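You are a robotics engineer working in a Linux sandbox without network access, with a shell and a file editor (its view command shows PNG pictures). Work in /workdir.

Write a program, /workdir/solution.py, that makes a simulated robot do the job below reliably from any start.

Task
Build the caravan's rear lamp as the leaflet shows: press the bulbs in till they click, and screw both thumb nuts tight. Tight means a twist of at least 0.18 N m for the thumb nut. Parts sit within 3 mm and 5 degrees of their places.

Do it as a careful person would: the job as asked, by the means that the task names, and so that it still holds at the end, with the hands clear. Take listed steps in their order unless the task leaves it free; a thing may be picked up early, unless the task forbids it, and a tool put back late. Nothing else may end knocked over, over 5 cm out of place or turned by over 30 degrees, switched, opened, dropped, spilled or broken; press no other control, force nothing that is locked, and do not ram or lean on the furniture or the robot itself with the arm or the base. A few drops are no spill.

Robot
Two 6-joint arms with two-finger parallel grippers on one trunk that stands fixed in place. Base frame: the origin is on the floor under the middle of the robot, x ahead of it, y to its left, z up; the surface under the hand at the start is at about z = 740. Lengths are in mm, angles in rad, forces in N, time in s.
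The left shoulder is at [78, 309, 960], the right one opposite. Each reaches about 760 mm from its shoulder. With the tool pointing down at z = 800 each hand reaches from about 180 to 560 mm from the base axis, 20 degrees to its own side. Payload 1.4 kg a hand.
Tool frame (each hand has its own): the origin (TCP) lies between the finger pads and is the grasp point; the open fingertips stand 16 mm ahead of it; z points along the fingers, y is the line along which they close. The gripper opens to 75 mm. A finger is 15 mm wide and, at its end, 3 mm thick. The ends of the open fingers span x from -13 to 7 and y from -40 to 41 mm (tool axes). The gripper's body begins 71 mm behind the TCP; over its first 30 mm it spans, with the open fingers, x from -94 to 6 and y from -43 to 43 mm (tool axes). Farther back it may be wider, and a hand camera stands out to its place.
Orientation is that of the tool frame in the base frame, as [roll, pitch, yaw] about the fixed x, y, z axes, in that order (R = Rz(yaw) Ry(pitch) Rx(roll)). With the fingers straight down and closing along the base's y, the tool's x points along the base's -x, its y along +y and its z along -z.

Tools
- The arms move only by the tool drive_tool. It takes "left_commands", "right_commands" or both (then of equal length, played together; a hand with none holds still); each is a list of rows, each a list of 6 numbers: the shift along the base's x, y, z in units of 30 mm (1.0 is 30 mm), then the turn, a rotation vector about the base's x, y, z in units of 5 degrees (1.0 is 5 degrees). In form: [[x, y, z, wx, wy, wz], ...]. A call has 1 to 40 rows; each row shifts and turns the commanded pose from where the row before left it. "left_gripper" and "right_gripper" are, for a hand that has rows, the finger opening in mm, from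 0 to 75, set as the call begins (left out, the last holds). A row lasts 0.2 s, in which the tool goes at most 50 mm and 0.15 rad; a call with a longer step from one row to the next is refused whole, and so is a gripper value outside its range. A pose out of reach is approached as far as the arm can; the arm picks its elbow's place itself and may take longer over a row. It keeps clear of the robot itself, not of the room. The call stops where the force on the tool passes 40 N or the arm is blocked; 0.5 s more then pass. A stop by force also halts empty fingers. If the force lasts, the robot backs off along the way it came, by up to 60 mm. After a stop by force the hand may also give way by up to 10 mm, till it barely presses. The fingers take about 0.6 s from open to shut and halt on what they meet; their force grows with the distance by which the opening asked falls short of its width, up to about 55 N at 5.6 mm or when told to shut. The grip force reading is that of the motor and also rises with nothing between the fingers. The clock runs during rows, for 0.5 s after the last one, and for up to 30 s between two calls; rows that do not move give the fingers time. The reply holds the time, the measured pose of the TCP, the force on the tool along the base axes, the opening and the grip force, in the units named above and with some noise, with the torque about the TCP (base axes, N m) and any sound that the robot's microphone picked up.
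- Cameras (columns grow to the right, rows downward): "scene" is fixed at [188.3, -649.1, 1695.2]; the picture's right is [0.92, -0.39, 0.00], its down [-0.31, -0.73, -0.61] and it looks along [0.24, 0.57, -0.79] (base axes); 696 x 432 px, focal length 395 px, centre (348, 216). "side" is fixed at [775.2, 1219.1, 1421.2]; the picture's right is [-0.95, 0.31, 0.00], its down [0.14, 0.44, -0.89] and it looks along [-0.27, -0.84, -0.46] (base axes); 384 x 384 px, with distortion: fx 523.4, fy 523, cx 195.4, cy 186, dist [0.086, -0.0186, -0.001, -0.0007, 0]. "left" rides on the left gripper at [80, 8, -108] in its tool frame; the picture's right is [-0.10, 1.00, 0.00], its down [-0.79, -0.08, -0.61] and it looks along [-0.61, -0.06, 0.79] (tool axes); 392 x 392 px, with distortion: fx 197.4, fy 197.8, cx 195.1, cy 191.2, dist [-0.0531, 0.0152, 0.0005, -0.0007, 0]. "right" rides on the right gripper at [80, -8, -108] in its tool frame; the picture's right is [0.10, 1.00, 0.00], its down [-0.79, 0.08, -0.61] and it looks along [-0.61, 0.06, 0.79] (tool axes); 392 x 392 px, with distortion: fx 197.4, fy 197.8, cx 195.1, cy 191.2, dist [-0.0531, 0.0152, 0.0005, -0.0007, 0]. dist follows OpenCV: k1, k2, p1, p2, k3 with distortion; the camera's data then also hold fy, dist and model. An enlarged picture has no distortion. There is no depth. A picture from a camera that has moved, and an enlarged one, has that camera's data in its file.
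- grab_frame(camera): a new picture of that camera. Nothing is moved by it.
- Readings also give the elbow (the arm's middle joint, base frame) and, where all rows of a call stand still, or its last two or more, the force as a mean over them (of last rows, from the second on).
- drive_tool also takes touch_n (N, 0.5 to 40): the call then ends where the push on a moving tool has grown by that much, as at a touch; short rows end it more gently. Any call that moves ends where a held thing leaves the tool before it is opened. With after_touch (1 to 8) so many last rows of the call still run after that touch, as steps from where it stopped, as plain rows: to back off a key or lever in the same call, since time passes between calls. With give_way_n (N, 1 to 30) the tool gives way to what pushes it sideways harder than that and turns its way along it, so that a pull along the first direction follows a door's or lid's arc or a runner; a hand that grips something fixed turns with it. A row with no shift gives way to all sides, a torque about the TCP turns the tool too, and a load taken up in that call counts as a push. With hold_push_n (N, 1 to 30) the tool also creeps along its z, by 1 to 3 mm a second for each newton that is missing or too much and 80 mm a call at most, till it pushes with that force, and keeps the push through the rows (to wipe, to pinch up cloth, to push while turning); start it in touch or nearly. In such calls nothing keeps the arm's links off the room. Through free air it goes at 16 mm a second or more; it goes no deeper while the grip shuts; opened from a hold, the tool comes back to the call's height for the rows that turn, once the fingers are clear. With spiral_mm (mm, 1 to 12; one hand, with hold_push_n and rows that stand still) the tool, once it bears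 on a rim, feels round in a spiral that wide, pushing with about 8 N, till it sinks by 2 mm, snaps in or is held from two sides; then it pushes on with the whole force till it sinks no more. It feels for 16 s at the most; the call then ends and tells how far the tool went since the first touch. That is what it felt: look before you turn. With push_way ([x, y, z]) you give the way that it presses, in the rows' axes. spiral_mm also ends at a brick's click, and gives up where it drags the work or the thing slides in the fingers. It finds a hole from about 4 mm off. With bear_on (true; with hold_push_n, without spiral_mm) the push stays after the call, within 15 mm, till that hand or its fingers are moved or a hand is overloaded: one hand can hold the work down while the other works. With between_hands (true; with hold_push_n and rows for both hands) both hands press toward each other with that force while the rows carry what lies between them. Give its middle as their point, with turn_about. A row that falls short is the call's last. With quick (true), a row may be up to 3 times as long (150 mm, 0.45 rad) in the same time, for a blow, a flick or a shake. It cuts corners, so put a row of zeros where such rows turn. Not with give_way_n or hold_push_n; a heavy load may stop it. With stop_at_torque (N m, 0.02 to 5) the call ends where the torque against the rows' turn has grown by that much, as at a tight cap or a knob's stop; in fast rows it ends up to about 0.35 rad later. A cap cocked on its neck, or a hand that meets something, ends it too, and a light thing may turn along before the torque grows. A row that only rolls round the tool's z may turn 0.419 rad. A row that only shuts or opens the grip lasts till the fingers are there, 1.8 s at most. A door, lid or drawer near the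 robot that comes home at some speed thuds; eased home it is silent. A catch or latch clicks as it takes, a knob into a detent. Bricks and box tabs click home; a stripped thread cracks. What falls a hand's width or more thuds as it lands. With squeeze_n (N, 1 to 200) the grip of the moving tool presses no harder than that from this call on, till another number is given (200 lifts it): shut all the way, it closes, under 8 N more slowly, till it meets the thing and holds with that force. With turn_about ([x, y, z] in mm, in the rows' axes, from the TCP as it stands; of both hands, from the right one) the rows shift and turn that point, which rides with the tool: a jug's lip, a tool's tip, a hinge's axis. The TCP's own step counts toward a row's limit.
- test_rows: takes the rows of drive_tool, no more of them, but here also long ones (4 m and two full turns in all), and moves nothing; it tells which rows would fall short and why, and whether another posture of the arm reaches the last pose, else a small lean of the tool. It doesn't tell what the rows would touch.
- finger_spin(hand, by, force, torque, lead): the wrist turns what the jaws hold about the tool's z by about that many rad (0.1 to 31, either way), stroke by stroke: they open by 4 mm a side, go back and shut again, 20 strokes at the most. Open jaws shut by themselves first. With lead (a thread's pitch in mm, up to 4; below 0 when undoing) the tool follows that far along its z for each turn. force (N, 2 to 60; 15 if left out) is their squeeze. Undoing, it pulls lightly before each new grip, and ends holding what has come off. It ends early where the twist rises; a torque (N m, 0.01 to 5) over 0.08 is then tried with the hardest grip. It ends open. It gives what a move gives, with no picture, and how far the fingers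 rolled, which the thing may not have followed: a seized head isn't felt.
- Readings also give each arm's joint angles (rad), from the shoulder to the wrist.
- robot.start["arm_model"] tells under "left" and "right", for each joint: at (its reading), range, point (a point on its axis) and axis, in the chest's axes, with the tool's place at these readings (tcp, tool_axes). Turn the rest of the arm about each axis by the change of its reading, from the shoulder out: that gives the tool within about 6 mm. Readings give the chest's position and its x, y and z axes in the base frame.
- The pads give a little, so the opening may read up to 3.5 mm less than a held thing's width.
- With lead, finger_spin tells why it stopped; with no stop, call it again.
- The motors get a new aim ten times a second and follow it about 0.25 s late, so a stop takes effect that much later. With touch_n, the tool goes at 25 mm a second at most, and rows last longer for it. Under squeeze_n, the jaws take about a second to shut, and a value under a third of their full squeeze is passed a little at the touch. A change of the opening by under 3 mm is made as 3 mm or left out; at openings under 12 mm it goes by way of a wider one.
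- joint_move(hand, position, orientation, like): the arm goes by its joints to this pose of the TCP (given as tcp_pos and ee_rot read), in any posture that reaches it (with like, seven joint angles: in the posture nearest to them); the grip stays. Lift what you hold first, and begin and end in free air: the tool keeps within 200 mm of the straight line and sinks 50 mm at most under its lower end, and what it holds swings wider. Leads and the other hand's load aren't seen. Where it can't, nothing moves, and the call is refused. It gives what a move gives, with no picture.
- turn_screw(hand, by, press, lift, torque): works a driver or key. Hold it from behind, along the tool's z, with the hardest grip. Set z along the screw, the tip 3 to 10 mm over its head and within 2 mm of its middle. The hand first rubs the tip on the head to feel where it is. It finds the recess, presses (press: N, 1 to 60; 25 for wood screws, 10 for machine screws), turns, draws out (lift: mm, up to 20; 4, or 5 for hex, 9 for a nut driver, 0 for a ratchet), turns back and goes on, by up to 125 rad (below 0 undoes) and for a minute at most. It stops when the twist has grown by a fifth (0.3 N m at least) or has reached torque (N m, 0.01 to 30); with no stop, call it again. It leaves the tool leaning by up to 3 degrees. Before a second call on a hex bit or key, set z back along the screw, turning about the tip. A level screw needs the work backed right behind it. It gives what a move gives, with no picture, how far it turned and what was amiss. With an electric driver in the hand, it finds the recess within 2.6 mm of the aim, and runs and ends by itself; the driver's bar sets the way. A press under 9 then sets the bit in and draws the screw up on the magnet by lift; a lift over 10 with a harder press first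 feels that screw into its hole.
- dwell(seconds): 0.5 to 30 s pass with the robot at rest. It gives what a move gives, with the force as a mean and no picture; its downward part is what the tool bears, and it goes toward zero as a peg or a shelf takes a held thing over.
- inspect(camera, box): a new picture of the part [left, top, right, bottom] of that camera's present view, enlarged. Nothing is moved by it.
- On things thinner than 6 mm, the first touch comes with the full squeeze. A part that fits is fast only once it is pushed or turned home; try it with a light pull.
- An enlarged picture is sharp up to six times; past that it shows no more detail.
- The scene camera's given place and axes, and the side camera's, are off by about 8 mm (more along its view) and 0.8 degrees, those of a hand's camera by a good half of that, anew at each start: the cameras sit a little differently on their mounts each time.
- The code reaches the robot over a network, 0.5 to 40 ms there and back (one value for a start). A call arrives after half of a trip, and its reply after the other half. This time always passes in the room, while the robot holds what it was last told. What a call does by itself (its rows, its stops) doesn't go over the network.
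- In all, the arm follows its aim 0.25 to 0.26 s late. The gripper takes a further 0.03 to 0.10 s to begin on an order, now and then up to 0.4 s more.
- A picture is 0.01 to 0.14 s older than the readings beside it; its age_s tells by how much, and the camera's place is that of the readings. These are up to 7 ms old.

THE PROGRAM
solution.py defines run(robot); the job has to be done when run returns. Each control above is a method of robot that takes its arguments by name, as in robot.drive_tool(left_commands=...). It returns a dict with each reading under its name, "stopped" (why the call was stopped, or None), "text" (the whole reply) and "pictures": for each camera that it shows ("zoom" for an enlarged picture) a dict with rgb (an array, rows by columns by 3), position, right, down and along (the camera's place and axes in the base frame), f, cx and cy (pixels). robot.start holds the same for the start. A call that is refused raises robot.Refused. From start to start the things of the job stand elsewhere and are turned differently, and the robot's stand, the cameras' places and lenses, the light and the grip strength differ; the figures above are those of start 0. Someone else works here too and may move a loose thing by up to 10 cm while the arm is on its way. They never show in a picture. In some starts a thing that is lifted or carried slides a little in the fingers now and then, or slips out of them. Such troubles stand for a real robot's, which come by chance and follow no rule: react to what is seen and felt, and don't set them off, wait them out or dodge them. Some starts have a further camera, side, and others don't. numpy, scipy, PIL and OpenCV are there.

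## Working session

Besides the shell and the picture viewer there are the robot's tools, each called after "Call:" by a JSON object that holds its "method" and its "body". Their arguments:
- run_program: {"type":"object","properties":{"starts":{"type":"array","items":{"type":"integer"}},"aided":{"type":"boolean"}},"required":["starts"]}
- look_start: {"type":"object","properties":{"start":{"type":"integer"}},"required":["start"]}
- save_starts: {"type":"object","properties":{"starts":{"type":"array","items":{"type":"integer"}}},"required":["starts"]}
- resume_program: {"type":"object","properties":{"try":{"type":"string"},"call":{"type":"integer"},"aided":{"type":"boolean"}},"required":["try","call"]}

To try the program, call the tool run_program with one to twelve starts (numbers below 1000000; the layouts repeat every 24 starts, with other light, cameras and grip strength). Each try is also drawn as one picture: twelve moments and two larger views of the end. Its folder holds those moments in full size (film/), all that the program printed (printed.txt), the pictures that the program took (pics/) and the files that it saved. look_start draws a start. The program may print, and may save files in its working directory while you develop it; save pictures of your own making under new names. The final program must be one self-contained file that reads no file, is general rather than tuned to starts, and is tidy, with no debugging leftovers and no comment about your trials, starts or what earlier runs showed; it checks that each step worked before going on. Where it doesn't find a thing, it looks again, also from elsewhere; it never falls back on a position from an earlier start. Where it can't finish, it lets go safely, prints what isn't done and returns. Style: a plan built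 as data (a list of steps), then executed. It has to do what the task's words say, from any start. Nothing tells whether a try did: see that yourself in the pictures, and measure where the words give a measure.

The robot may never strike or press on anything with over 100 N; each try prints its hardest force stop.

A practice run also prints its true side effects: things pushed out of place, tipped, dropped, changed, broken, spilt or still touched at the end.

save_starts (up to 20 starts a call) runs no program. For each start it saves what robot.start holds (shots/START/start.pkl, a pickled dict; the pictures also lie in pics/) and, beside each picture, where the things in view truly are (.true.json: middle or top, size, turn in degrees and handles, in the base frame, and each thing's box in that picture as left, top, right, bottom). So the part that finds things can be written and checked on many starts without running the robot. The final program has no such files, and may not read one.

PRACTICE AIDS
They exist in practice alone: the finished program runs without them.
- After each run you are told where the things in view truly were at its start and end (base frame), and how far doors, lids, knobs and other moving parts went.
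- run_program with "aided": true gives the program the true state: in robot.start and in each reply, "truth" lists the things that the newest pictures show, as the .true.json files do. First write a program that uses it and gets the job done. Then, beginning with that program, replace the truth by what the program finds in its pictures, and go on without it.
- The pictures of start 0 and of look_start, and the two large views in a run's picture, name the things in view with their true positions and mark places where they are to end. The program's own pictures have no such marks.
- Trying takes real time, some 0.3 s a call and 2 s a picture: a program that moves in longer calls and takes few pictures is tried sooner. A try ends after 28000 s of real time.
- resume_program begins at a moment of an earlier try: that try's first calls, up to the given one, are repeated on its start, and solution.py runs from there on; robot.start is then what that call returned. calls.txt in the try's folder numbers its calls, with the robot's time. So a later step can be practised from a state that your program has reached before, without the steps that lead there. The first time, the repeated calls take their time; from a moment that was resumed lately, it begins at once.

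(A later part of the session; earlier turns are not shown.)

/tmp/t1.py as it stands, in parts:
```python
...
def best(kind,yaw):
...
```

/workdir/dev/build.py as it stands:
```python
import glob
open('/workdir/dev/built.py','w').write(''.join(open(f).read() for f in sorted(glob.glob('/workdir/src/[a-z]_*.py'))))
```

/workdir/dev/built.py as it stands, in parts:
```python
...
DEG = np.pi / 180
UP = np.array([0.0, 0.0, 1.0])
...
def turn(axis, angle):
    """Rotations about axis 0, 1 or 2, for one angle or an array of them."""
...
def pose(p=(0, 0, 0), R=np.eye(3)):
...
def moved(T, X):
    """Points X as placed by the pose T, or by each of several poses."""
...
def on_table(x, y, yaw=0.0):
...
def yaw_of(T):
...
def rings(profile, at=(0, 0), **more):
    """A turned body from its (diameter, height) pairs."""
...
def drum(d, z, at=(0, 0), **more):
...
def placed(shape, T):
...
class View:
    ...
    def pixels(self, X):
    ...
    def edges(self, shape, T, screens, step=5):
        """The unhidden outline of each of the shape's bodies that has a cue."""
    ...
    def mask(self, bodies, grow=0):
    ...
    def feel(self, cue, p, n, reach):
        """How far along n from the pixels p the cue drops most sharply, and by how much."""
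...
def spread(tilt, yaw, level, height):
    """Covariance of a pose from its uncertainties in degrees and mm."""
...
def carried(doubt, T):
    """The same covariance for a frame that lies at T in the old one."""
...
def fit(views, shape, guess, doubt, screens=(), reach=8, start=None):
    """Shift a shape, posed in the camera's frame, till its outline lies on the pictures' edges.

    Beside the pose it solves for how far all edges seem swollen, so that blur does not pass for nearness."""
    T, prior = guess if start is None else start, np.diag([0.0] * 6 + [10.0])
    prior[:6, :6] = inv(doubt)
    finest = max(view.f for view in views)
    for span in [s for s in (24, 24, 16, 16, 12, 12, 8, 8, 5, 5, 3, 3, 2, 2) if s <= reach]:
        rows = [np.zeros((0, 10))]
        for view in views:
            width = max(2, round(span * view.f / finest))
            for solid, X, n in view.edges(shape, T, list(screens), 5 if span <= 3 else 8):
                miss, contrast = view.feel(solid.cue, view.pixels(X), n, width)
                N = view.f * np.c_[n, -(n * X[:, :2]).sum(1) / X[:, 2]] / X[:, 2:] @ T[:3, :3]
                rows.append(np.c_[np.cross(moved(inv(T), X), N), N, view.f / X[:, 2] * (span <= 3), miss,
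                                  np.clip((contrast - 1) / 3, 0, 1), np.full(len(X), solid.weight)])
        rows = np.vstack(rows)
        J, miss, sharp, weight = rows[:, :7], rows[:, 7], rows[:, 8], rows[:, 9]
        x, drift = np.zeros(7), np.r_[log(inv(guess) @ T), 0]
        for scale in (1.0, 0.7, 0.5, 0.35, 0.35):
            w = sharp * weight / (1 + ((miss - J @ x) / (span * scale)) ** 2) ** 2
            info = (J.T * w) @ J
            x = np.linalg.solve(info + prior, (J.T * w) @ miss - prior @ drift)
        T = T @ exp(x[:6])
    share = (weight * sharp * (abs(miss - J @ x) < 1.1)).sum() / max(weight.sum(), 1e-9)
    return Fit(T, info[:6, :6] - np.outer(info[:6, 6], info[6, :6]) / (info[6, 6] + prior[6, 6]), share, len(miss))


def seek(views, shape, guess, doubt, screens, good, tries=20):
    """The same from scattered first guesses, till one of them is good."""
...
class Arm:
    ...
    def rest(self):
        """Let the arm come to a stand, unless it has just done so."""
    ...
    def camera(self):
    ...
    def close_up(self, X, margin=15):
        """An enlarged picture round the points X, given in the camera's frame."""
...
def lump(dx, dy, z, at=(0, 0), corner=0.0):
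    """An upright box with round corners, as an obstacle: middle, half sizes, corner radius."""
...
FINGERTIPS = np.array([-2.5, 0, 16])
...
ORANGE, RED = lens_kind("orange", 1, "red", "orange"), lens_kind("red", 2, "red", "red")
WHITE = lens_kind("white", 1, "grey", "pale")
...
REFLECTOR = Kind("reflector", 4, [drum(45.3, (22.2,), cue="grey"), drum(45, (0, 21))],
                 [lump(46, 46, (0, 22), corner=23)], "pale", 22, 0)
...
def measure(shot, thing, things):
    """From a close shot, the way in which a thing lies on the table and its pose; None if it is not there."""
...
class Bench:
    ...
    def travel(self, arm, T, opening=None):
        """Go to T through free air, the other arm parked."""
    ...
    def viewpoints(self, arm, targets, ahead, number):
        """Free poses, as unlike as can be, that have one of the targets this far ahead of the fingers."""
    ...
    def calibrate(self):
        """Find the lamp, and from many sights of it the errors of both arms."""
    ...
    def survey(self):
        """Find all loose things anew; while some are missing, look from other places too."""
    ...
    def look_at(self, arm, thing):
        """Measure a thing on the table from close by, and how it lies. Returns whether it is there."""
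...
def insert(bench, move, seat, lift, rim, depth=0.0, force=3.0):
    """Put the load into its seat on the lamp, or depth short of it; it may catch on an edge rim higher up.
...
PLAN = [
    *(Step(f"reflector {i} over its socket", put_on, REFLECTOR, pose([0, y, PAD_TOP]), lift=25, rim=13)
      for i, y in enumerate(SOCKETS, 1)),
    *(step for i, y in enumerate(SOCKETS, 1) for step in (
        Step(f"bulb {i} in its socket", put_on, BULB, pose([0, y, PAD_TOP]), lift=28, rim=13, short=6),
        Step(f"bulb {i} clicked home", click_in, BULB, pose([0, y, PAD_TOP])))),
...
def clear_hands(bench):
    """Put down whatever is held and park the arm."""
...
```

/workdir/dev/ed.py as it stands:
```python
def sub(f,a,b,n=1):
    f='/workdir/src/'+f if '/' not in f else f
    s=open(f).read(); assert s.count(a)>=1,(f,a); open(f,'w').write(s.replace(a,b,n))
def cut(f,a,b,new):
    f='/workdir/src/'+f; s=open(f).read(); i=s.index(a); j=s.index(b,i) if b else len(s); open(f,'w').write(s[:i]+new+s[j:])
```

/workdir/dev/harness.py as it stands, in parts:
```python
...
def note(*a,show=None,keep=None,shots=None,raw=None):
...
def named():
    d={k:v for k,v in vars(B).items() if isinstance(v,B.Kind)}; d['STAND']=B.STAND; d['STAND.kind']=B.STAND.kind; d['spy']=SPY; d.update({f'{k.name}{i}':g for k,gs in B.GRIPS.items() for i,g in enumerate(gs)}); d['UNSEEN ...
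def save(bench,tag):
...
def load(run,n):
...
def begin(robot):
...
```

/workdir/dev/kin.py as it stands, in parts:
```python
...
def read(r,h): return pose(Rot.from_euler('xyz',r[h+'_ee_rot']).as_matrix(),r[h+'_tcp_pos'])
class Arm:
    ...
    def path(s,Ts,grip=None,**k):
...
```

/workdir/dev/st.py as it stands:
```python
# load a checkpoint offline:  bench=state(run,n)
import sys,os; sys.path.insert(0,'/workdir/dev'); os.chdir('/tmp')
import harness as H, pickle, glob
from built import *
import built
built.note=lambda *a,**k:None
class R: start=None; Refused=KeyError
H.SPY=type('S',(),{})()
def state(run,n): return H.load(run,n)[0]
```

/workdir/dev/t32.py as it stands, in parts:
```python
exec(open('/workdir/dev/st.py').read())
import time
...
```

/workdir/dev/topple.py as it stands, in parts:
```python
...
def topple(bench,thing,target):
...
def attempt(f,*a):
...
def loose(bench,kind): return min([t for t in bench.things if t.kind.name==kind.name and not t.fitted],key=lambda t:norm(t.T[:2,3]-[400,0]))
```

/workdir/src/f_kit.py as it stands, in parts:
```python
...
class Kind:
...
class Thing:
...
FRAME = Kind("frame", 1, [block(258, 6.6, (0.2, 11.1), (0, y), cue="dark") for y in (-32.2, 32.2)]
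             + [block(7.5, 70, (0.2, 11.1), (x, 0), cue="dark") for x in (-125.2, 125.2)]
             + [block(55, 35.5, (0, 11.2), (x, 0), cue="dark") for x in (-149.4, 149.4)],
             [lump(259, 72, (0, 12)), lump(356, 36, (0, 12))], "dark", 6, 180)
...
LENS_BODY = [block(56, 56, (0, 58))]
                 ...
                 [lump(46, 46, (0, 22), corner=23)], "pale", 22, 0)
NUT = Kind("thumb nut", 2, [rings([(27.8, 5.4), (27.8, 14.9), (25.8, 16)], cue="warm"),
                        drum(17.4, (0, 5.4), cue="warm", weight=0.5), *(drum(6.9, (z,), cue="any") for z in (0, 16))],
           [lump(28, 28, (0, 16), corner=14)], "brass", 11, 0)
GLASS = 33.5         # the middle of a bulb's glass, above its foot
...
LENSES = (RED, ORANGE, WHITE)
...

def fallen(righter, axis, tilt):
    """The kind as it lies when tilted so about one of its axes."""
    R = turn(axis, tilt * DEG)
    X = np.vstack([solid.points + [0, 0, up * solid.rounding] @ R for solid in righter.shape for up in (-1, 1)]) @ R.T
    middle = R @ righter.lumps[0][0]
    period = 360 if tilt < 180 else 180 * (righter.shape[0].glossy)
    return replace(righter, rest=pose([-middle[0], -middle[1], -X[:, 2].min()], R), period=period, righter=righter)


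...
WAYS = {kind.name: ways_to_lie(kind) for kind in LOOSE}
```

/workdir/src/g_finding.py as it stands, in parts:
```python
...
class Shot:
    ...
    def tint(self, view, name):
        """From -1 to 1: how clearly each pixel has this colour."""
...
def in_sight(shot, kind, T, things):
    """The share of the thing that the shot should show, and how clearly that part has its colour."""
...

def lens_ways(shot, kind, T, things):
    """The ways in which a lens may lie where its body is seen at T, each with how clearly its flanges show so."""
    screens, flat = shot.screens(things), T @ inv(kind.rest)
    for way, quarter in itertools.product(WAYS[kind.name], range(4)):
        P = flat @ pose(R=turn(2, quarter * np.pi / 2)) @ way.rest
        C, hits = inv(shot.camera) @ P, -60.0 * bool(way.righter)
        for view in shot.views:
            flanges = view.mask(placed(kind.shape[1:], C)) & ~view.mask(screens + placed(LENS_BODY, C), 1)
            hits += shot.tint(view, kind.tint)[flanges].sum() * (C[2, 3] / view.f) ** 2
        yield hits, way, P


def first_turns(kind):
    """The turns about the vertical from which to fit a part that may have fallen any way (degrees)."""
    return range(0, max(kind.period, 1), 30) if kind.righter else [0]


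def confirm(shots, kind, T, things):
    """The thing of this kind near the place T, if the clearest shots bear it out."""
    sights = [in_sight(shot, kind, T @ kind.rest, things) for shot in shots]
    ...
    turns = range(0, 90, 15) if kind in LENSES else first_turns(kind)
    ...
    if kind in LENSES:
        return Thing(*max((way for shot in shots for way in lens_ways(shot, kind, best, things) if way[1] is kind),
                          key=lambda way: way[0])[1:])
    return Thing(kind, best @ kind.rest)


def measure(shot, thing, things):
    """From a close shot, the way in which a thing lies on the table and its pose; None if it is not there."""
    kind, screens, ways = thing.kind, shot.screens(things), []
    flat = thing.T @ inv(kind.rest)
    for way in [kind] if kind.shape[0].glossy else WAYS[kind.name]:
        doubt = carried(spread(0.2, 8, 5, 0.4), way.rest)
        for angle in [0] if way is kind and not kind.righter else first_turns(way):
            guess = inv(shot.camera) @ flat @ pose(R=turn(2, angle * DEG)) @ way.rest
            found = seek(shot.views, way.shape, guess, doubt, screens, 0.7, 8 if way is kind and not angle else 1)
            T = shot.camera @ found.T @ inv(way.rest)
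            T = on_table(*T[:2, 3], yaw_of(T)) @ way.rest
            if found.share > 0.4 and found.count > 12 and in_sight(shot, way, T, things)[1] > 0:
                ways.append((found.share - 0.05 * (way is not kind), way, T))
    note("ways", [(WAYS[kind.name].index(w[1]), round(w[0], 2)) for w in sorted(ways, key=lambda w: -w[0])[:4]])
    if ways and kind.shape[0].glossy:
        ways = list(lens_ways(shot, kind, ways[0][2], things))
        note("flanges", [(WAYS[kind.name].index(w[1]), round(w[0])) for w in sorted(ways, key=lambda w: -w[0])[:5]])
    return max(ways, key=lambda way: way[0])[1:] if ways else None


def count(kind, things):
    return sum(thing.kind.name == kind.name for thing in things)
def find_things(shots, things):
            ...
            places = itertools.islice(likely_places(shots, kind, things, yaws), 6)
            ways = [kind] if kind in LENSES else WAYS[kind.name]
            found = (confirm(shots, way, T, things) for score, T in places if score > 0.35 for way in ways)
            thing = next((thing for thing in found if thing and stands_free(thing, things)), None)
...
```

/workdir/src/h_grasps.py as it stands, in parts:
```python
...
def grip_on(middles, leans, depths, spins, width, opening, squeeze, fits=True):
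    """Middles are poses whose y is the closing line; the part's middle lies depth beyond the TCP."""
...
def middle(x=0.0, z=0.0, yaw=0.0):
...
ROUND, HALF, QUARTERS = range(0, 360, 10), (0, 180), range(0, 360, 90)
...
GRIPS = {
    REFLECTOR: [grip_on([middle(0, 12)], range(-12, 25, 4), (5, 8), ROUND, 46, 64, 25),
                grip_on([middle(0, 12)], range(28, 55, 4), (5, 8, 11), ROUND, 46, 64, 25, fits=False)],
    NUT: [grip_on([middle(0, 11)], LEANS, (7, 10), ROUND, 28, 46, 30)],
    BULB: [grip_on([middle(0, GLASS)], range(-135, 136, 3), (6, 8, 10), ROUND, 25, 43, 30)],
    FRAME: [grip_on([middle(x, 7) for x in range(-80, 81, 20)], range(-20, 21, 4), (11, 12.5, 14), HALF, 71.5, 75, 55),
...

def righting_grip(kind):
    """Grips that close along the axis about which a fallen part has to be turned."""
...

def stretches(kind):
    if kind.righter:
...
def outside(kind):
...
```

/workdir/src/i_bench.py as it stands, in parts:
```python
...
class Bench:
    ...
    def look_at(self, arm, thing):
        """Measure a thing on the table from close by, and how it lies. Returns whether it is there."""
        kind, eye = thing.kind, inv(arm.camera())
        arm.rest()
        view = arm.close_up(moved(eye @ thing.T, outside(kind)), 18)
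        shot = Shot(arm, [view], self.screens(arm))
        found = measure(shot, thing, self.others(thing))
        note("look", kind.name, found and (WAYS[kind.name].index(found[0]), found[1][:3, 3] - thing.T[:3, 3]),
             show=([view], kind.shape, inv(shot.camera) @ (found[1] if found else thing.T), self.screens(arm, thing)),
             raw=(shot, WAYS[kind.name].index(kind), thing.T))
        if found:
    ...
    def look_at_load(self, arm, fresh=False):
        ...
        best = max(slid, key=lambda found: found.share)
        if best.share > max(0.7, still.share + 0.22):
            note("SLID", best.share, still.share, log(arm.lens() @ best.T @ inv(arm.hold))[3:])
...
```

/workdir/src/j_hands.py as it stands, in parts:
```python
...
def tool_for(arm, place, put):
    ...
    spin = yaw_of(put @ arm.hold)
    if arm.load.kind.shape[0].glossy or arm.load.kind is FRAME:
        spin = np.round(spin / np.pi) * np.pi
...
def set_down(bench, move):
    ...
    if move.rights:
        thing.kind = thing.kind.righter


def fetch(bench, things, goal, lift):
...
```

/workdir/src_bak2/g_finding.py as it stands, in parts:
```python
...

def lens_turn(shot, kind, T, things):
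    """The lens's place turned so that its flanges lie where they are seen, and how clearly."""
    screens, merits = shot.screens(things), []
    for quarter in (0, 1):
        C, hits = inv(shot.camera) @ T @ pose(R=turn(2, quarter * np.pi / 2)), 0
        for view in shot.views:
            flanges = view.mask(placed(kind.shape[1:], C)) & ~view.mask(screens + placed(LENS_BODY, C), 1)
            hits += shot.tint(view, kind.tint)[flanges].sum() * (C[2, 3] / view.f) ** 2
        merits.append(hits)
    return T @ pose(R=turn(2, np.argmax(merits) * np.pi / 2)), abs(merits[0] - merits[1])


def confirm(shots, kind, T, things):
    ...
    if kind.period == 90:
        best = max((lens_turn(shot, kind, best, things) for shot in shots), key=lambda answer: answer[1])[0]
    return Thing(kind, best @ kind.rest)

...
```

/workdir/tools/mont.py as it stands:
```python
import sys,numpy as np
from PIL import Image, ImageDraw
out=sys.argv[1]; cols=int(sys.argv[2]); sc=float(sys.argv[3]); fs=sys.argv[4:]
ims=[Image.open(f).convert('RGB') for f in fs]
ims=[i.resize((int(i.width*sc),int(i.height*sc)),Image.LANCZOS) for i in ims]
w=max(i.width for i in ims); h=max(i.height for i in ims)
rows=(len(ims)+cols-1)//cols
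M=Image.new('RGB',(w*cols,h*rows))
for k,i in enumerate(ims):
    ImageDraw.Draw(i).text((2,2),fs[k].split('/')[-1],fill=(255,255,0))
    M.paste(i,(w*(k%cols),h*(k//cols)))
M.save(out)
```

```bash
cd /workdir && tools/sh 032_start11 0 9999 "settle|travel|aim|lamp |stroke |reached|CHECK" 150 | cut -d' ' -f1,3- | tr -s ' ' | sed 's/np.float64//g'
```

```text
#1409 strokes left 196 10.00
#1471 STOPPED row 15 (left hand): the torque grew by the amount asked
#1474 TIGHT [0.07, 0.07, 0.09, 0.09, 0.05, 0.06, -0.05, 0.34, 0.41, 0.48]
#1480 placed thumb nut 0.99 70 [-0. 0.6 1.8]
#1483 placed red lens 0.00 0 [0. 0. 0.]
#1486 placed red lens 0.81 146 [ 1.2 -0.7 9.3]
#1489 placed red lens 0.41 115 [1.9 3.2 1. ]
#1492 placed red lens 0.48 72 [-0.6 0.1 4.7]
#1492 IN PLACE False
#1492 TOPPLE thumb nut 2.45
#1496 ways [(0, (1.0)), (2, (0.67))]
#1496 look thumb nut (0, array([-0.2, -0.8, 0. ]))
#1500 gripped 26.60 27.90 [ 0.2 -0.2 0. ]
#1503 load thumb nut 1.00 52 [0.1 0.9 0.1] [-0.7 -0. -0.4] 0.25 0.90
#1505 load thumb nut 0.98 53 [-0. 1. -0.] [0.4 0. 0.5] 0.40 0.96
#1507 set down [-1.5 -0.7 0.4]
#1513 ways [(1, (0.92)), (1, (0.91)), (1, (0.9)), (1, (0.63))]
#1513 look thumb nut (1, array([-3.7, 2.1, 0. ]))
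#1513 TOPPLE thumb nut 2.09
#1516 ways [(1, (0.78)), (1, (0.78)), (1, (0.75))]
#1516 look thumb nut (1, array([ 0.6, -3.9, 0. ]))
#1523 gripped 26.40 26.50 [ 0.3 0.2 -0. ]
#1526 load thumb nut 0.77 60 [ 0.1 -0.9 -0. ] [-0. -0.2 -0.2] 0.63 0.73
#1528 load thumb nut 0.70 60 [-0.1 0.1 0. ] [-0.2 0.1 0.1] 0.65 0.87
#1530 set down [-0.2 0.8 0.9]
#1536 ways [(2, (0.72)), (0, (0.65))]
#1536 look thumb nut (2, array([0.1, 3.2, 0. ]))
#1586 survey ['red lens']
#1652 survey ['red lens']
#1652 FOUND [("robot's stand", array([-40., 0., 740.])), ('leaflet', array([733.5, -16.9, 740. ])), ('bulb holder', array([ 537.4, -457.3, 74
#1652 move thumb nut [560.4 476.6 740. ] 2.53 left False 46 16.00 16.00
#1655 ways [(0, (0.81)), (2, (0.69)), (1, (0.38)), (1, (0.37))]
#1655 look thumb nut (0, array([ 0.4, -1.2, 0. ]))
#1660 gripped 26.90 29.00 [ 0.1 -0.2 -0. ]
#1663 load thumb nut 0.66 48 [-0.1 -1.1 -0. ] [0.1 0.3 0.1] 0.58 0.66
#1665 load thumb nut 0.65 47 [-0. -0.4 0. ] [-0. -0. 0.1] 0.67 0.62
#1667 set down [-0.8 0.4 -2.2]
#1671 move thumb nut [363.4 -18.4 740. ] 2.22 right True 46 0.00 0.00
#1675 ways [(0, (0.83)), (2, (0.75))]
#1675 look thumb nut (0, array([-2.3, -3.6, 0. ]))
#1682 gripped 26.90 25.90 [ 0.3 0.2 -0.1]
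#1685 load thumb nut 0.76 48 [0.1 1. 0. ] [ 0.3 -0.2 0.9] 0.39 0.77
#1688 load thumb nut 0.73 47 [ 0. 0.1 -0. ] [-0.2 -0.1 -0. ] 0.74 0.76
#1700 INSERT 0 [ 0.6 -0.4 7.7] [-3.6, -0.5, 9.0] [ 0.3 37.3 22.3 -22.9 -8.3 -2.8]
#1703 load thumb nut 0.76 48 [ 0. 0.6 -0. ] [-0.3 -0. -0.1] 0.67 0.76
#1717 INSERT 1 [-1.1 -2.2 -7.3] [-0.2, -0.5, 1.0] [ 7. 15.7 5.2 9.6 -1.2 -6. ]
#1723 placed thumb nut 0.82 69 [-0.4 -1.3 -2.6]
#1723 strokes right 200 10.00
#1829 TROUBLE thumb nut 2 tight the thumb nut turns without getting tight
#1883 survey ['red lens']
#1949 survey ['red lens']
#1949 strokes right 200 10.00
#2056 TROUBLE thumb nut 2 tight the thumb nut turns without getting tight
#2110 survey ['red lens']
#2176 survey ['red lens']
#2176 strokes right 200 10.00
#2282 TROUBLE thumb nut 2 tight the thumb nut turns without getting tight
#2336 survey ['red lens']
#2402 survey ['red lens']
#2402 strokes right 200 10.00
#2508 TROUBLE thumb nut 2 tight the thumb nut turns without getting tight
#2562 survey ['red lens']
#2628 survey ['red lens']
#2628 strokes right 200 10.00
#2733 TROUBLE thumb nut 2 tight the thumb nut turns without getting tight
```

```bash
cd /workdir/runs/032_start11/o && python /workdir/tools/mont.py /tmp/m.png 5 0.72 1480_placed.png 1486_placed.png 1489_placed.png 1513_look.png 1516_look.png 1536_look.png 1655_look.png 1675_look.png 1685_load.png 1723_placed.png
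```

```text
(no output)
```

View /tmp/m.png

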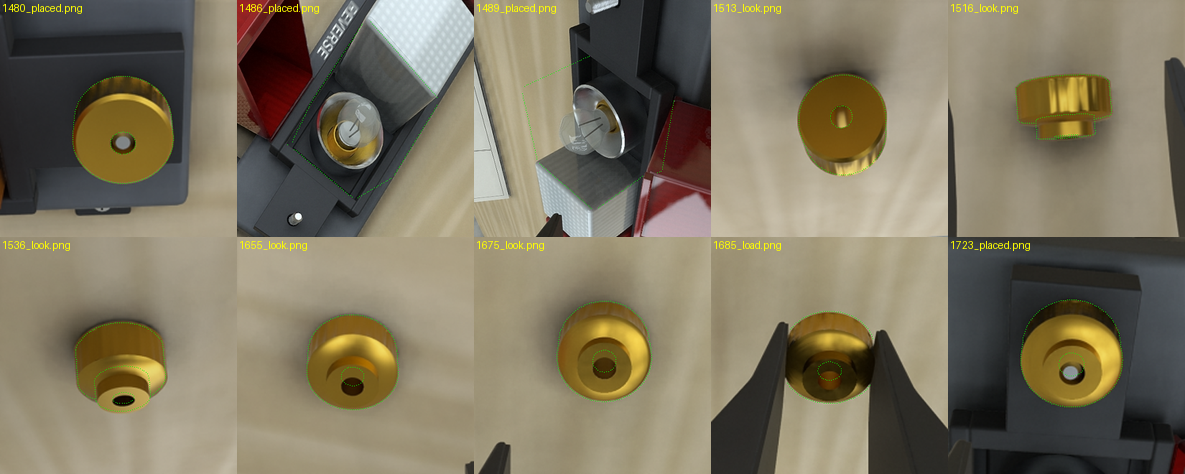

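```bash
cd /workdir && PYTHONPATH=dev python - <<'EOF'
from ed import *
cut('f_kit.py','NUT = Kind','''           [lump(28''','''NUT = Kind("thumb nut", 2, [rings([(17.4, 4.2), (27.8, 6.2), (27.8, 14.9), (25.8, 16)], cue="warm"),
                            drum(17.2, (0, 4.2), cue="any", weight=0.7),
                            *(drum(6.9, (z,), cue="any", weight=2) for z in (0, 16))],
''')
EOF
python dev/build.py; cat > dev/t33.py <<'EOF'
exec(open('/workdir/dev/st.py').read())
built.note=lambda *a,**k: print(a[0],[(i,float(s)) for i,s in a[1]],end=' ')
want=sys.argv[1]
for f in sorted(sum([glob.glob(f'/workdir/runs/{r}*/o/*_look.pkl') for r in sys.argv[2:]],[])):
    name,(shot,g,T)=pickle.load(open(f,'rb'))
    if want not in name: continue
    if np.ndim(g): t=Thing(WAYS[name][0],shot.camera@T)
    else: t=Thing(WAYS[name][g],T)
    print(f.split('/')[3],f[-13:-9],end=' '); r=measure(shot,t,[]); print('->',r and WAYS[name].index(r[0]))
EOF
python dev/t33.py nut 029 032
```

```text
029_start11 1349 ways [(0, 0.99), (2, 0.44)] -> 0
029_start11 1427 ways [(0, 0.95), (2, 0.49), (1, 0.41), (1, 0.36)] -> 0
029_start5 0868 ways [(0, 0.97), (2, 0.48)] -> 0
029_start5 0931 ways [(0, 0.98), (2, 0.45)] -> 0
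029_start5 1024 ways [(0, 0.91), (1, 0.49), (1, 0.43), (2, 0.39)] -> 0
029_start7 0865 ways [(0, 0.91), (2, 0.47)] -> 0
029_start7 0930 ways [(2, 0.72), (0, 0.71), (1, 0.36)] -> 2
029_start7 1084 ways [(0, 0.76), (1, 0.43), (2, 0.37)] -> 0
029_start7 1154 ways [(0, 0.71), (2, 0.7), (1, 0.44), (1, 0.43)] -> 0
032_start11 1496 ways [(0, 1.0), (2, 0.58), (1, 0.39), (1, 0.39)] -> 0
032_start11 1513 ways [(1, 0.83), (1, 0.79), (1, 0.53), (1, 0.52)] -> 1
032_start11 1516 ways [(1, 0.82), (1, 0.8), (1, 0.79), (1, 0.5)] -> 1
032_start11 1536 ways [(2, 0.65), (0, 0.47)] -> 2
032_start11 1655 ways [(0, 0.69), (2, 0.61), (1, 0.43), (1, 0.38)] -> 0
032_start11 1675 ways [(2, 0.69), (0, 0.69), (1, 0.36)] -> 2
```

```bash
cd /workdir && cat > dev/t34.py <<'EOF'
exec(open('/workdir/dev/st.py').read())
from PIL import Image
ims=[]
for n,w in (('1516',1),('1536',2),('1655',2),('1675',2)):
    name,(shot,g,T)=pickle.load(open(f'/workdir/runs/032_start11/o/{n}_look.pkl','rb')); way=WAYS[name][w]; v=shot.views[0]
    G=inv(shot.camera)@T@inv(WAYS[name][g].rest)@way.rest
    f=seek([v],way.shape,G,carried(spread(0.2,8,5,0.4),way.rest),[],0.9,8); print(n,f.share,v.rgb.shape)
    c=v.pixels(moved(f.T,[0,0,8])).astype(int); r=62; k=2.4; o=c-r
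    im=cv2.resize(v.rgb[o[1]:o[1]+2*r,o[0]:o[0]+2*r],None,fx=k,fy=k,interpolation=cv2.INTER_CUBIC)
    for s,X,nn in v.edges(way.shape,f.T,[],2):
        m,cn=v.feel(s.cue,v.pixels(X),nn,4); print('  ',s.cue,len(X),'miss',np.percentile(m,[20,50,80]).round(1),'contrast',np.percentile(cn,[20,50]).round(1))
        for p in (v.pixels(X)-o)*k:
            if p.min()>0 and p.max()<len(im): im[int(p[1]),int(p[0])]=(0,0,255)
    ims.append(im)
Image.fromarray(np.hstack(ims)).save('/tmp/m.png')
EOF
python dev/t34.py
```

```text
1516 0.8246940663138221 (211, 211, 3)
   warm 88 miss [-0.4 -0.2 -0. ] contrast [20.4 25.4]
   any 65 miss [-2.3 -1.1  0.5] contrast [ 5.2 13.4]
   any 21 miss [-1.2 -0.7 -0.1] contrast [15.5 34.7]
1536 0.5155813447480418 (222, 222, 3)
   warm 102 miss [0.9 2.  2.7] contrast [17.4 21.8]
   any 73 miss [-1.6 -0.3  0.9] contrast [ 9.5 17.6]
   any 24 miss [-1.  -0.2  1.1] contrast [42.3 45. ]
1655 0.6611916523177426 (221, 221, 3)
   warm 130 miss [0.4 0.5 1.7] contrast [21.8 24.7]
   any 82 miss [-1.7 -1.4  0.9] contrast [ 2.2 11.3]
   any 30 miss [-0.1  0.   0.1] contrast [24.3 26.3]
1675 0.7538167938931299 (217, 217, 3)
   warm 137 miss [0.  0.4 0.5] contrast [24.8 28.6]
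   any 86 miss [-2.2 -1.9 -1.6] contrast [ 9.7 20.9]
   any 32 miss [-0.2 -0.1  0.1] contrast [14.1 20.5]
```

View /tmp/m.png

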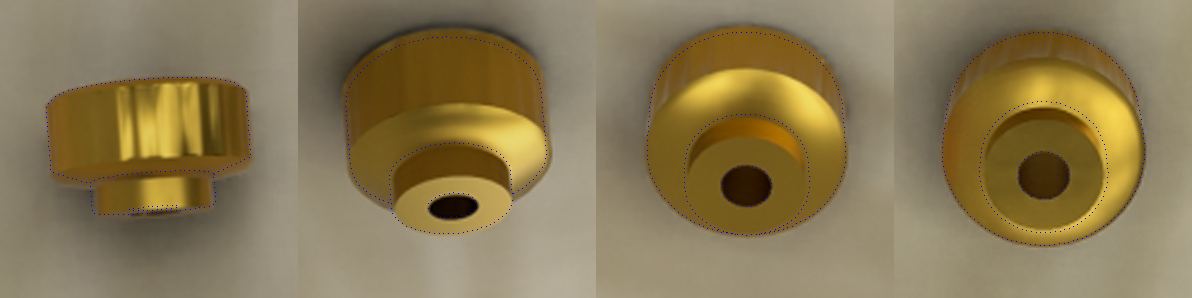

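```bash
cd /workdir && PYTHONPATH=dev python - <<'EOF'
from ed import *
sub('f_kit.py','rings([(17.4, 4.2), (27.8, 6.2), (27.8, 14.9), (25.8, 16)]','rings([(16, 4.5), (27.9, 6), (27.9, 15), (26.4, 16)]')
sub('f_kit.py','drum(17.2, (0, 4.2), cue="any", weight=0.7)','drum(16, (0, 4.5), cue="any", weight=0.7)')
sub('f_kit.py','cue="any", weight=2)','cue="any", weight=3)')
sub('g_finding.py','spread(0.2, 8, 5, 0.4), way.rest','spread(0.4, 8, 5, 0.6), way.rest')
sub('g_finding.py','8 if way is kind and not angle else 1)','8 if way is kind and not angle else 3 if way.period == 0 else 1)')
sub('g_finding.py','seek(shot.views, way.shape, guess, doubt, screens, 0.7,','seek(shot.views, way.shape, guess, doubt, screens, 0.8,')
EOF
python dev/build.py; python dev/t33.py nut 029 032
```

```text
029_start11 1349 ways [(0, 0.98), (2, 0.37)] -> 0
029_start11 1427 ways [(0, 0.98), (2, 0.44), (1, 0.36)] -> 0
029_start5 0868 ways [(0, 0.97), (2, 0.45), (1, 0.37)] -> 0
029_start5 0931 ways [(0, 0.98), (2, 0.45)] -> 0
029_start5 1024 ways [(0, 0.98), (2, 0.41), (1, 0.38), (1, 0.36)] -> 0
029_start7 0865 ways [(0, 0.98), (2, 0.39), (1, 0.36), (1, 0.35)] -> 0
029_start7 0930 ways [(2, 0.93), (0, 0.64), (1, 0.36)] -> 2
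029_start7 1084 ways [(0, 0.93), (2, 0.44), (1, 0.42), (1, 0.39)] -> 0
029_start7 1154 ways [(2, 0.9), (0, 0.65), (1, 0.44)] -> 2
032_start11 1496 ways [(0, 1.0), (2, 0.6), (1, 0.47), (1, 0.47)] -> 0
032_start11 1513 ways [(1, 0.86), (1, 0.82), (1, 0.48), (1, 0.41)] -> 1
032_start11 1516 ways [(1, 0.88), (1, 0.88), (1, 0.87), (1, 0.53)] -> 1
032_start11 1536 ways [(2, 0.76), (0, 0.49)] -> 2
032_start11 1655 ways [(2, 0.78), (0, 0.59), (1, 0.41), (1, 0.4)] -> 2
032_start11 1675 ways [(2, 0.93), (0, 0.65), (1, 0.48), (1, 0.42)] -> 2
```

```bash
cd /workdir
python dev/t33.py lens 029 | sed 's/ways [^]]*]//; s/\.0)/)/g' | cut -c5-110; cat > solution.py <<'EOF'
import sys; sys.path.insert(0,'/workdir/dev')
import harness as H
from topple import *
def views(bench,t):
    arm=bench.out
    for T in bench.viewpoints(arm,t.T[None,:3,3],(60,90),3):
        bench.travel(arm,T); old=t.kind,t.T; bench.look_at(arm,t); t.kind,t.T=old
def run(robot):
    spy=H.begin(robot); bench=Bench(spy); bench.calibrate(); bench.survey(); H.save(bench,0)
    for kind,ways in ((REFLECTOR,(1,2)),(RED,(1,2)),(WHITE,(3,))):
        t=loose(bench,kind)
        try:
            for w in ways:
                note('TRUE',kind.name,w); topple(bench,t,WAYS[kind.name][w]); t.kind=WAYS[kind.name][w]; views(bench,t)
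        except Trouble as e: note('TROUBLE',e); clear_hands(bench)
    H.save(bench,0); bench.survey(); H.save(bench,0)
EOF
```

```text
start11 0761  flanges [(0, -12), (0, -12), (1, -76), (3, -103), (1, -105)] -> 0
start11 0780  flanges [(1, 63), (0, 31), (0, 31), (1, -97), (3, -97)] -> 1
start11 0807  flanges [(0, 37), (0, 37), (1, -37), (3, -91), (1, -110)] -> 0
start11 0972  flanges [(0, 23), (0, 23), (1, -40), (3, -107), (1, -118)] -> 0
start11 1008  flanges [(0, 3), (0, 3), (1, -49), (3, -99), (1, -104)] -> 0
start11 1027  flanges [(0, 12), (0, 12), (1, -41), (3, -91), (1, -99)] -> 0
start11 1061  flanges [(0, -4), (0, -4), (1, -85), (3, -103), (1, -106)] -> 0
start11 1228  flanges [(0, -7), (0, -7), (1, -82), (3, -96), (1, -105)] -> 0
start5 0589  flanges [(0, -14), (0, -14), (1, -78), (1, -96), (3, -100)] -> 0
start5 0622  flanges [(0, -1), (0, -1), (1, -78), (3, -113), (1, -118)] -> 0
start5 0649  flanges [(1, 90), (0, 73), (0, 73), (2, -51), (2, -51)] -> 1
start5 0712  flanges [(0, 152), (0, 152), (0, -3), (0, -3), (2, -47)] -> 0
start5 0732  flanges [(0, 25), (0, 25), (1, -31), (3, -95), (3, -96)] -> 0
start5 0760  flanges [(0, 15), (0, 15), (1, -51), (3, -90), (1, -102)] -> 0
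start7 0630  flanges [(0, -23), (0, -23), (1, -31), (3, -98), (1, -104)] -> 0
start7 0663  flanges [(0, 17), (0, 17), (1, -32), (3, -92), (1, -102)] -> 0
start7 0700  flanges [(0, 18), (0, 18), (1, -77), (3, -84), (1, -101)] -> 0
start7 0733  flanges [(0, 281), (0, 281), (1, 71), (0, -73), (0, -73)] -> 0
start7 0754  flanges [(0, -2), (0, -2), (1, -77), (1, -101), (3, -102)] -> 0
```

Call:
{"method": "run_program", "body": {"starts": [6]}}

```text
start 6: the program ran to its end; ended at 537 s after 346 calls; force stops 0; side effects: none; picture: runs/033_start6/film.png
truly, at the start (base frame, mm): lamp reflector middle [358.0, 183.0, 751.0], turned 26.0 degrees; orange lens middle [367.0, -260.0, 769.0], turned -21.0 degrees; lamp reflector middle [689.0, 555.0, 751.0], turned -45.0 degrees; red lens middle [365.0, 285.0, 769.0], turned 13.0 degrees; lamp reflector middle [606.0, -224.0, 751.0], turned 107.0 degrees; white lens middle [300.0, 581.0, 769.0], turned 145.0 degrees; lamp reflector middle [663.0, -381.0, 751.0], turned 57.0 degrees; red lens middle [558.0, -129.0, 769.0], turned -179.0 degrees; lens frame middle [664.0, 70.0, 746.0], turned -93.0 degrees; light bulb middle [326.0, -25.0, 751.0], turned 22.0 degrees; light bulb middle [420.0, -405.0, 751.0], turned 174.0 degrees; light bulb middle [472.0, -238.0, 751.0], turned -75.0 degrees; light bulb middle [676.0, -225.0, 751.0], turned 73.0 degrees; thumb nut middle [479.0, 456.0, 748.0], turned -105.0 degrees; thumb nut middle [648.0, 458.0, 748.0], turned -131.0 degrees; bulb holder middle [540.0, -305.0, 748.0], turned -90.0 degrees
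truly, at the end (base frame, mm): lamp reflector middle [391.0, 126.0, 751.0], turned 57.0 degrees; orange lens middle [367.0, -260.0, 769.0], turned -21.0 degrees; lamp reflector middle [689.0, 555.0, 751.0], turned -45.0 degrees; red lens middle [365.0, 285.0, 769.0], turned 13.0 degrees; lamp reflector middle [606.0, -224.0, 751.0], turned 107.0 degrees; white lens middle [381.0, -95.0, 768.0], turned 149.0 degrees; lamp reflector middle [663.0, -381.0, 751.0], turned 57.0 degrees; red lens middle [309.0, -448.0, 770.0], turned -174.0 degrees; lens frame middle [664.0, 70.0, 746.0], turned -93.0 degrees; light bulb middle [326.0, -25.0, 751.0], turned 22.0 degrees; light bulb middle [420.0, -405.0, 751.0], turned 174.0 degrees; light bulb middle [472.0, -238.0, 751.0], turned -75.0 degrees; light bulb middle [676.0, -225.0, 751.0], turned 73.0 degrees; thumb nut middle [479.0, 456.0, 748.0], turned -105.0 degrees; thumb nut middle [648.0, 458.0, 748.0], turned -131.0 degrees; bulb holder middle [540.0, -305.0, 748.0], turned -90.0 degrees
```

```bash
cd /workdir && tools/sh 033_start6 0 9999 "settle|travel|aim|lamp |stroke |reached|load|gripped" 110 | cut -d' ' -f1,3- | tr -s ' ' | sed 's/np.float64//g; s/array//; s/[()]//g'; cd runs/033_start6/o;  python /workdir/tools/mont.py /tmp/m.png 6 0.6 $(ls *_look.png | head -24)
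```

```text
#166 survey []
#166 CHECKPOINT 0
#166 TRUE reflector 1
#166 TOPPLE reflector 2.62
#169 ways [0, 0.74]
#169 look reflector 0, [ 1.6, -1. , 0. ]
#176 SLID 0.96 0.69 [-2.4 -0.2 3.2]
#180 set down [-1.2 -0.9 -0.9]
#186 ways [1, 0.82, 1, 0.73, 1, 0.7, 1, 0.69]
#186 look reflector 1, [-27.5, -6. , 0. ]
#189 ways [1, 0.74, 1, 0.73, 1, 0.69, 1, 0.62]
#189 look reflector 1, [0.6, 0.4, 0. ]
#192 ways [1, 0.78, 1, 0.7, 1, 0.58, 1, 0.53]
#192 look reflector 1, [0.6, 0.1, 0. ]
#195 ways [1, 0.7, 1, 0.66, 1, 0.63, 1, 0.59]
#195 look reflector 1, [0.3, 0.9, 0. ]
#195 TRUE reflector 2
#195 TOPPLE reflector 2.69
#198 ways [1, 0.87, 1, 0.73, 1, 0.67, 1, 0.67]
#198 look reflector 1, [-1.5, -1. , 0. ]
#207 SLID 1.00 0.00 [-1.5 0. 0.2]
#211 set down [0.5 0.7 6. ]
#217 ways [2, 0.88, 0, 0.8]
#217 look reflector 2, [-0.7, -2.5, 0. ]
#220 ways [0, 0.77, 2, 0.61]
#220 look reflector 0, [ -0.1, 0.7, -22.2]
#223 ways [0, 0.91, 2, 0.62]
#223 look reflector 0, [ -0.5, 0.4, -22.2]
#226 ways [1, 0.85, 0, 0.74, 2, 0.51, 1, 0.51]
#226 look reflector 1, [-4.9, 31.2, 0.4]
#226 TRUE red lens 1
#226 TOPPLE red lens 2.74
#230 ways [0, 0.66]
#230 flanges [0, 231, 0, 231, 1, 57, 1, -45, 2, -76]
#230 look red lens 0, [-3.2, 4.9, 0. ]
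#244 set down [ 1.9 -2.3 0.6]
#250 ways []
#250 look red lens None
#253 ways [1, 0.47]
#253 flanges [0, 115, 0, 115, 3, 4, 1, -65, 1, -67]
#253 look red lens 0, [ -3. , 34.9, -31.7]
#256 ways [1, 0.62, 1, 0.5, 1, 0.47, 1, 0.45]
#256 flanges [2, 8, 2, 8, 3, -62, 1, -83, 1, -127]
#256 look red lens 2, [-0.5, 24.3, 25.9]
#259 ways [1, 0.42]
#259 flanges [2, -36, 2, -36, 1, -103, 1, -105, 3, -117]
#259 look red lens 2, [-1.1, 27.2, 25.9]
#259 TRUE red lens 2
#259 TOPPLE red lens 2.53
#262 ways []
#262 look red lens None
#262 TROUBLE the red lens is not where it was
#267 TRUE white lens 3
#267 TOPPLE white lens 2.80
#270 ways [0, 0.99]
#270 flanges [0, 0, 0, 0, 0, 0, 0, 0, 3, -94]
#270 look white lens 0, [-0.5, -0.5, 0. ]
#281 set down [-0.7 1.8 -1.7]
#287 ways [3, 0.64, 3, 0.43]
#287 flanges [1, 95, 1, -49, 3, -55, 0, -66, 0, -66]
#287 look white lens 1, [-51.9, 31.7, 3.9]
#290 ways [3, 0.48, 3, 0.45, 3, 0.43, 3, 0.4]
#290 flanges [2, 22, 2, 22, 3, 7, 0, -8, 0, -8]
#290 look white lens 2, [40.9, 8.7, 25.9]
#293 ways [3, 0.44]
#293 flanges [3, 81, 1, 75, 2, 4, 2, 4, 0, 2]
#293 look white lens 3, [ 25.5, -16.5, -3.9]
#296 ways [3, 0.47, 3, 0.43, 3, 0.41]
#296 flanges [3, 90, 1, 4, 3, -57, 2, -57, 2, -57]
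#296 look white lens 3, [ 26.1, -17.1, -3.9]
#296 CHECKPOINT 0
#346 survey []
#346 CHECKPOINT 0
```

View /tmp/m.png

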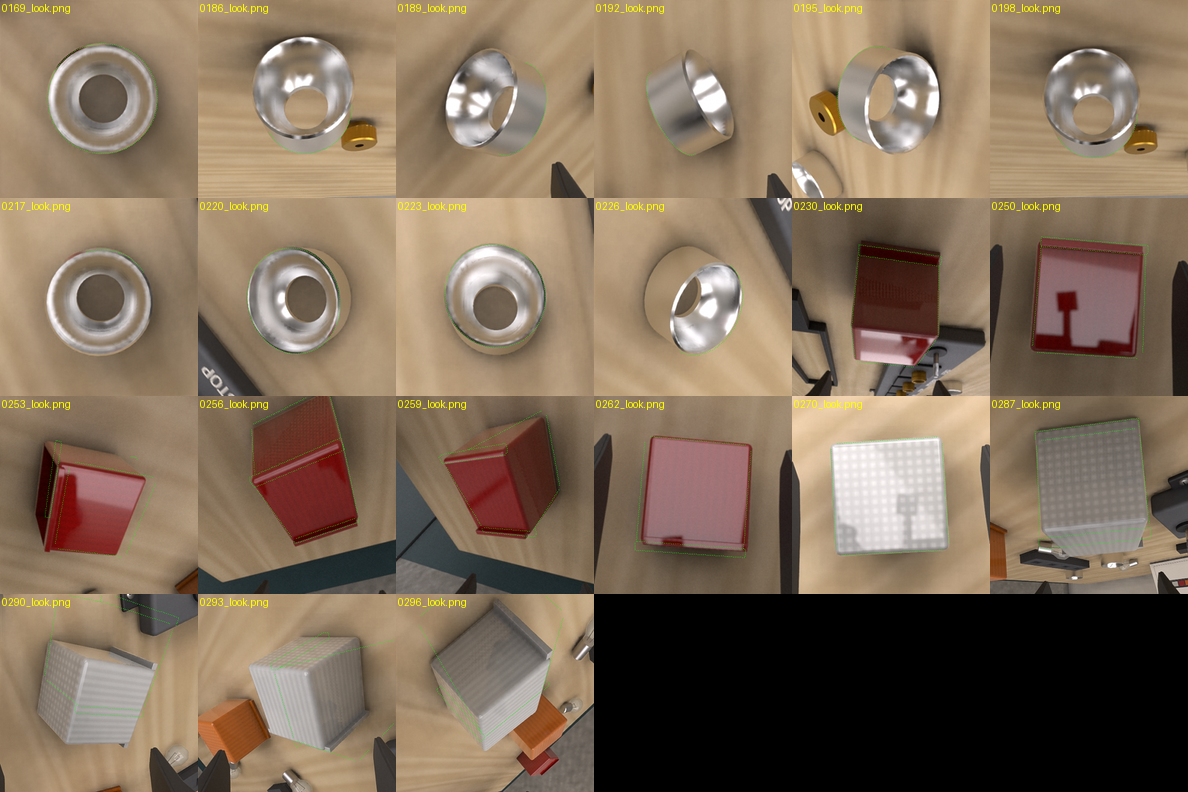

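```bash
cd /workdir && PYTHONPATH=dev python - <<'EOF'
from ed import *
cut('f_kit.py','def fallen(',None,'''def fallen(righter, tilt):
    """The thumb nut as it lies when tilted so."""
    R = turn(1, tilt * DEG)
    low = (np.vstack([solid.points for solid in NUT.shape]) @ R[2]).min()
    return replace(NUT, rest=pose([-10 * R[0, 2], 0, -low], R), period=360 * (tilt < 180), righter=righter)


NUT_ON_SIDE = fallen(NUT, 90)
FALLEN_NUTS = (fallen(NUT_ON_SIDE, 180), NUT_ON_SIDE, fallen(NUT, 45))


def ways_to_lie(kind):
    return (NUT, *FALLEN_NUTS) if kind.name == NUT.name else (kind,)


''')
cut('g_finding.py','def lens_ways','def first_turns','''def lens_turn(shot, kind, T, things):
    """The lens's place turned so that its flanges lie where they are seen, and how clearly."""
    screens, merits = shot.screens(things), [15.0, 0.0]
    for quarter in (0, 1):
        C = inv(shot.camera) @ T @ pose(R=turn(2, quarter * np.pi / 2))
        for view in shot.views:
            flanges = view.mask(placed(kind.shape[1:], C)) & ~view.mask(screens + placed(LENS_BODY, C), 1)
            merits[quarter] += shot.tint(view, kind.tint)[flanges].sum() * (C[2, 3] / view.f) ** 2
    return T @ pose(R=turn(2, np.argmax(merits) * np.pi / 2)), abs(merits[0] - merits[1])


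''')
cut('g_finding.py','''        return Thing(*max(''','''    return Thing(kind, best''','''        best = max((lens_turn(shot, kind, best, things) for shot in shots), key=lambda answer: answer[1])[0]
''')
cut('g_finding.py','def measure(','def count(','''def measure(shot, thing, things):
    """From a close shot, the way in which a thing lies on the table and its pose; None if it is not there."""
    kind, screens, ways = thing.kind, shot.screens(things), []
    flat = inv(shot.camera) @ thing.T @ inv(kind.rest)
    for way in ways_to_lie(kind):
        doubt = carried(spread(0.4 if way.name == NUT.name else 0.2, 8, 5, 0.5), way.rest)
        for angle in first_turns(way):
            guess = flat @ pose(R=turn(2, angle * DEG)) @ way.rest
            found = seek(shot.views, way.shape, guess, doubt, screens, 0.75, 1 if angle else 8)
            T = shot.camera @ found.T @ inv(way.rest)
            T = on_table(*T[:2, 3], yaw_of(T)) @ way.rest
            if way in LENSES:
                T = lens_turn(shot, way, T, things)[0]
            if found.share > 0.4 and found.count > 12 and in_sight(shot, way, T, things)[1] > 0:
                ways.append((found.share - 0.05 * (way is not kind), way, T))
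    note("ways", [(ways_to_lie(kind).index(w[1]), round(float(w[0]), 2)) for w in sorted(ways, key=lambda w: -w[0])[:4]])
    return max(ways, key=lambda way: way[0])[1:] if ways else None


''')
sub('g_finding.py','''ways = [kind] if kind in LENSES else WAYS[kind.name]
            found = (confirm(shots, way, T, things) for score, T in places if score > 0.35 for way in ways)''',
'''found = (confirm(shots, way, T, things) for score, T in places if score > 0.35 for way in ways_to_lie(kind))''')
cut('h_grasps.py','def righting_grip','def stretches','''def righting_grip():
    """Grips across a fallen nut, from all sides, in which the pads cover most of its knurl."""
    leans = [quarter + lean for quarter in QUARTERS for lean in (0, 20, *range(37, 54, 2), 70)]
    grip = grip_on([middle(x, z) for x in (-3, 0, 3) for z in (6.5, 12)], leans, (10, 13), ROUND, 28, 46, 30, fits=False)
    knurl = moved(inv(grip.poses), np.outer(np.arange(5, 16), UP))
    cover = ((abs(knurl[..., 0] - FINGERTIPS[0]) < 7.5) & (knurl[..., 2] < FINGERTIPS[2])).mean(1)
    return replace(grip, poses=grip.poses[cover > 0.5], cost=1 - cover[cover > 0.5])


GRIPS.update(dict.fromkeys(FALLEN_NUTS, [righting_grip()]))


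''')
sub('i_bench.py','WAYS[kind.name].index(found[0]), found[1][:3, 3] - thing.T[:3, 3])','ways_to_lie(kind).index(found[0]), found[1][:3, 3] - thing.T[:3, 3])')
sub('i_bench.py','raw=(shot, WAYS[kind.name].index(kind), thing.T)','raw=(shot, ways_to_lie(kind).index(kind), thing.T)')
sub('i_bench.py','''        kind, eye = thing.kind, inv(arm.camera())
        arm.rest()
        view = arm.close_up(moved(eye @ thing.T, outside(kind)), 18)''','''        kind = thing.kind
        arm.rest()
        view = arm.close_up(moved(inv(arm.camera()) @ thing.T, outside(kind)), 30 if kind.righter else 18)''')
sub('i_bench.py','''        if best.share > max(0.7, still.share + 0.22):''','''        if best.share > max(0.7, still.share + 0.22) and norm((best.T - still.T)[:3, 3]) > 4.5:''')
sub('j_hands.py','arm.load.kind.shape[0].glossy or arm.load.kind is FRAME','arm.load.kind in (FRAME, *LENSES)')
sub('/workdir/dev/harness.py',"d['UNSEEN']=B.UNSEEN;","d['UNSEEN']=B.UNSEEN; d.update({f'fallen{i}':k for i,k in enumerate(B.FALLEN_NUTS)});")
sub('/workdir/dev/harness.py',"for k,gs in B.GRIPS.items() for","for k,gs in B.GRIPS.items() if not k.righter for")
EOF
python dev/build.py; cat > solution.py <<'EOF'
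import sys; sys.path.insert(0,'/workdir/dev')
import harness as H
from topple import *
def run(robot):
    spy=H.begin(robot); bench,k=H.load('029_start11',1409)
    for w in (NUT_ON_SIDE,FALLEN_NUTS[0]): attempt(topple,bench,loose(bench,NUT),w)
    t=loose(bench,NUT); t.kind,t.T=NUT,on_table(*t.T[:2,3])
    try: PLAN[19].action(bench,PLAN[19]); PLAN[20].action(bench,PLAN[20])
    except Trouble as e: note('TROUBLE',e)
EOF
```

```text
(no output)
```

Call:
{"method": "resume_program", "body": {"try": "029_start11", "call": 1409}}

```text
start 11: the program ran to its end; ended at 2235 s after 121 calls; force stops 0; side effects: none; picture: runs/034_start11/film.png
truly, at the start (base frame, mm): lamp reflector middle [344.0, 43.0, 751.0], turned -34.0 degrees; orange lens middle [284.0, -373.0, 769.0], turned -163.0 degrees; lamp reflector middle [568.0, 288.0, 751.0], turned 76.0 degrees; red lens middle [532.0, 488.0, 769.0], turned 154.0 degrees; lamp reflector middle [403.0, -429.0, 751.0], turned -171.0 degrees; white lens middle [371.0, 292.0, 769.0], turned -30.0 degrees; lamp reflector middle [732.0, -311.0, 751.0], turned 27.0 degrees; red lens middle [534.0, -331.0, 769.0], turned 27.0 degrees; lens frame middle [639.0, 48.0, 746.0], turned -89.0 degrees; light bulb middle [732.0, -473.0, 751.0], turned 147.0 degrees; light bulb middle [434.0, -319.0, 751.0], turned -140.0 degrees; light bulb middle [566.0, -552.0, 751.0], turned -55.0 degrees; light bulb middle [630.0, -385.0, 751.0], turned -37.0 degrees; thumb nut middle [407.0, 156.0, 748.0], turned 159.0 degrees; thumb nut middle [535.0, 383.0, 748.0], turned 89.0 degrees; bulb holder middle [540.0, -455.0, 748.0], turned -90.0 degrees
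truly, at the end (base frame, mm): orange lens middle [495.0, 43.0, 789.0], turned 90.0 degrees; red lens middle [495.0, -19.0, 789.0], turned 90.0 degrees; white lens middle [495.0, -81.0, 789.0], turned -90.0 degrees; red lens middle [419.0, -147.0, 777.0], turned 89.0 degrees; lens frame middle [495.0, -50.0, 770.0], turned -90.0 degrees; thumb nut middle [444.0, -390.0, 754.0], turned 35.0 degrees; thumb nut middle [495.0, 110.0, 790.0], turned -78.0 degrees; bulb holder middle [540.0, -455.0, 748.0], turned -90.0 degrees
```

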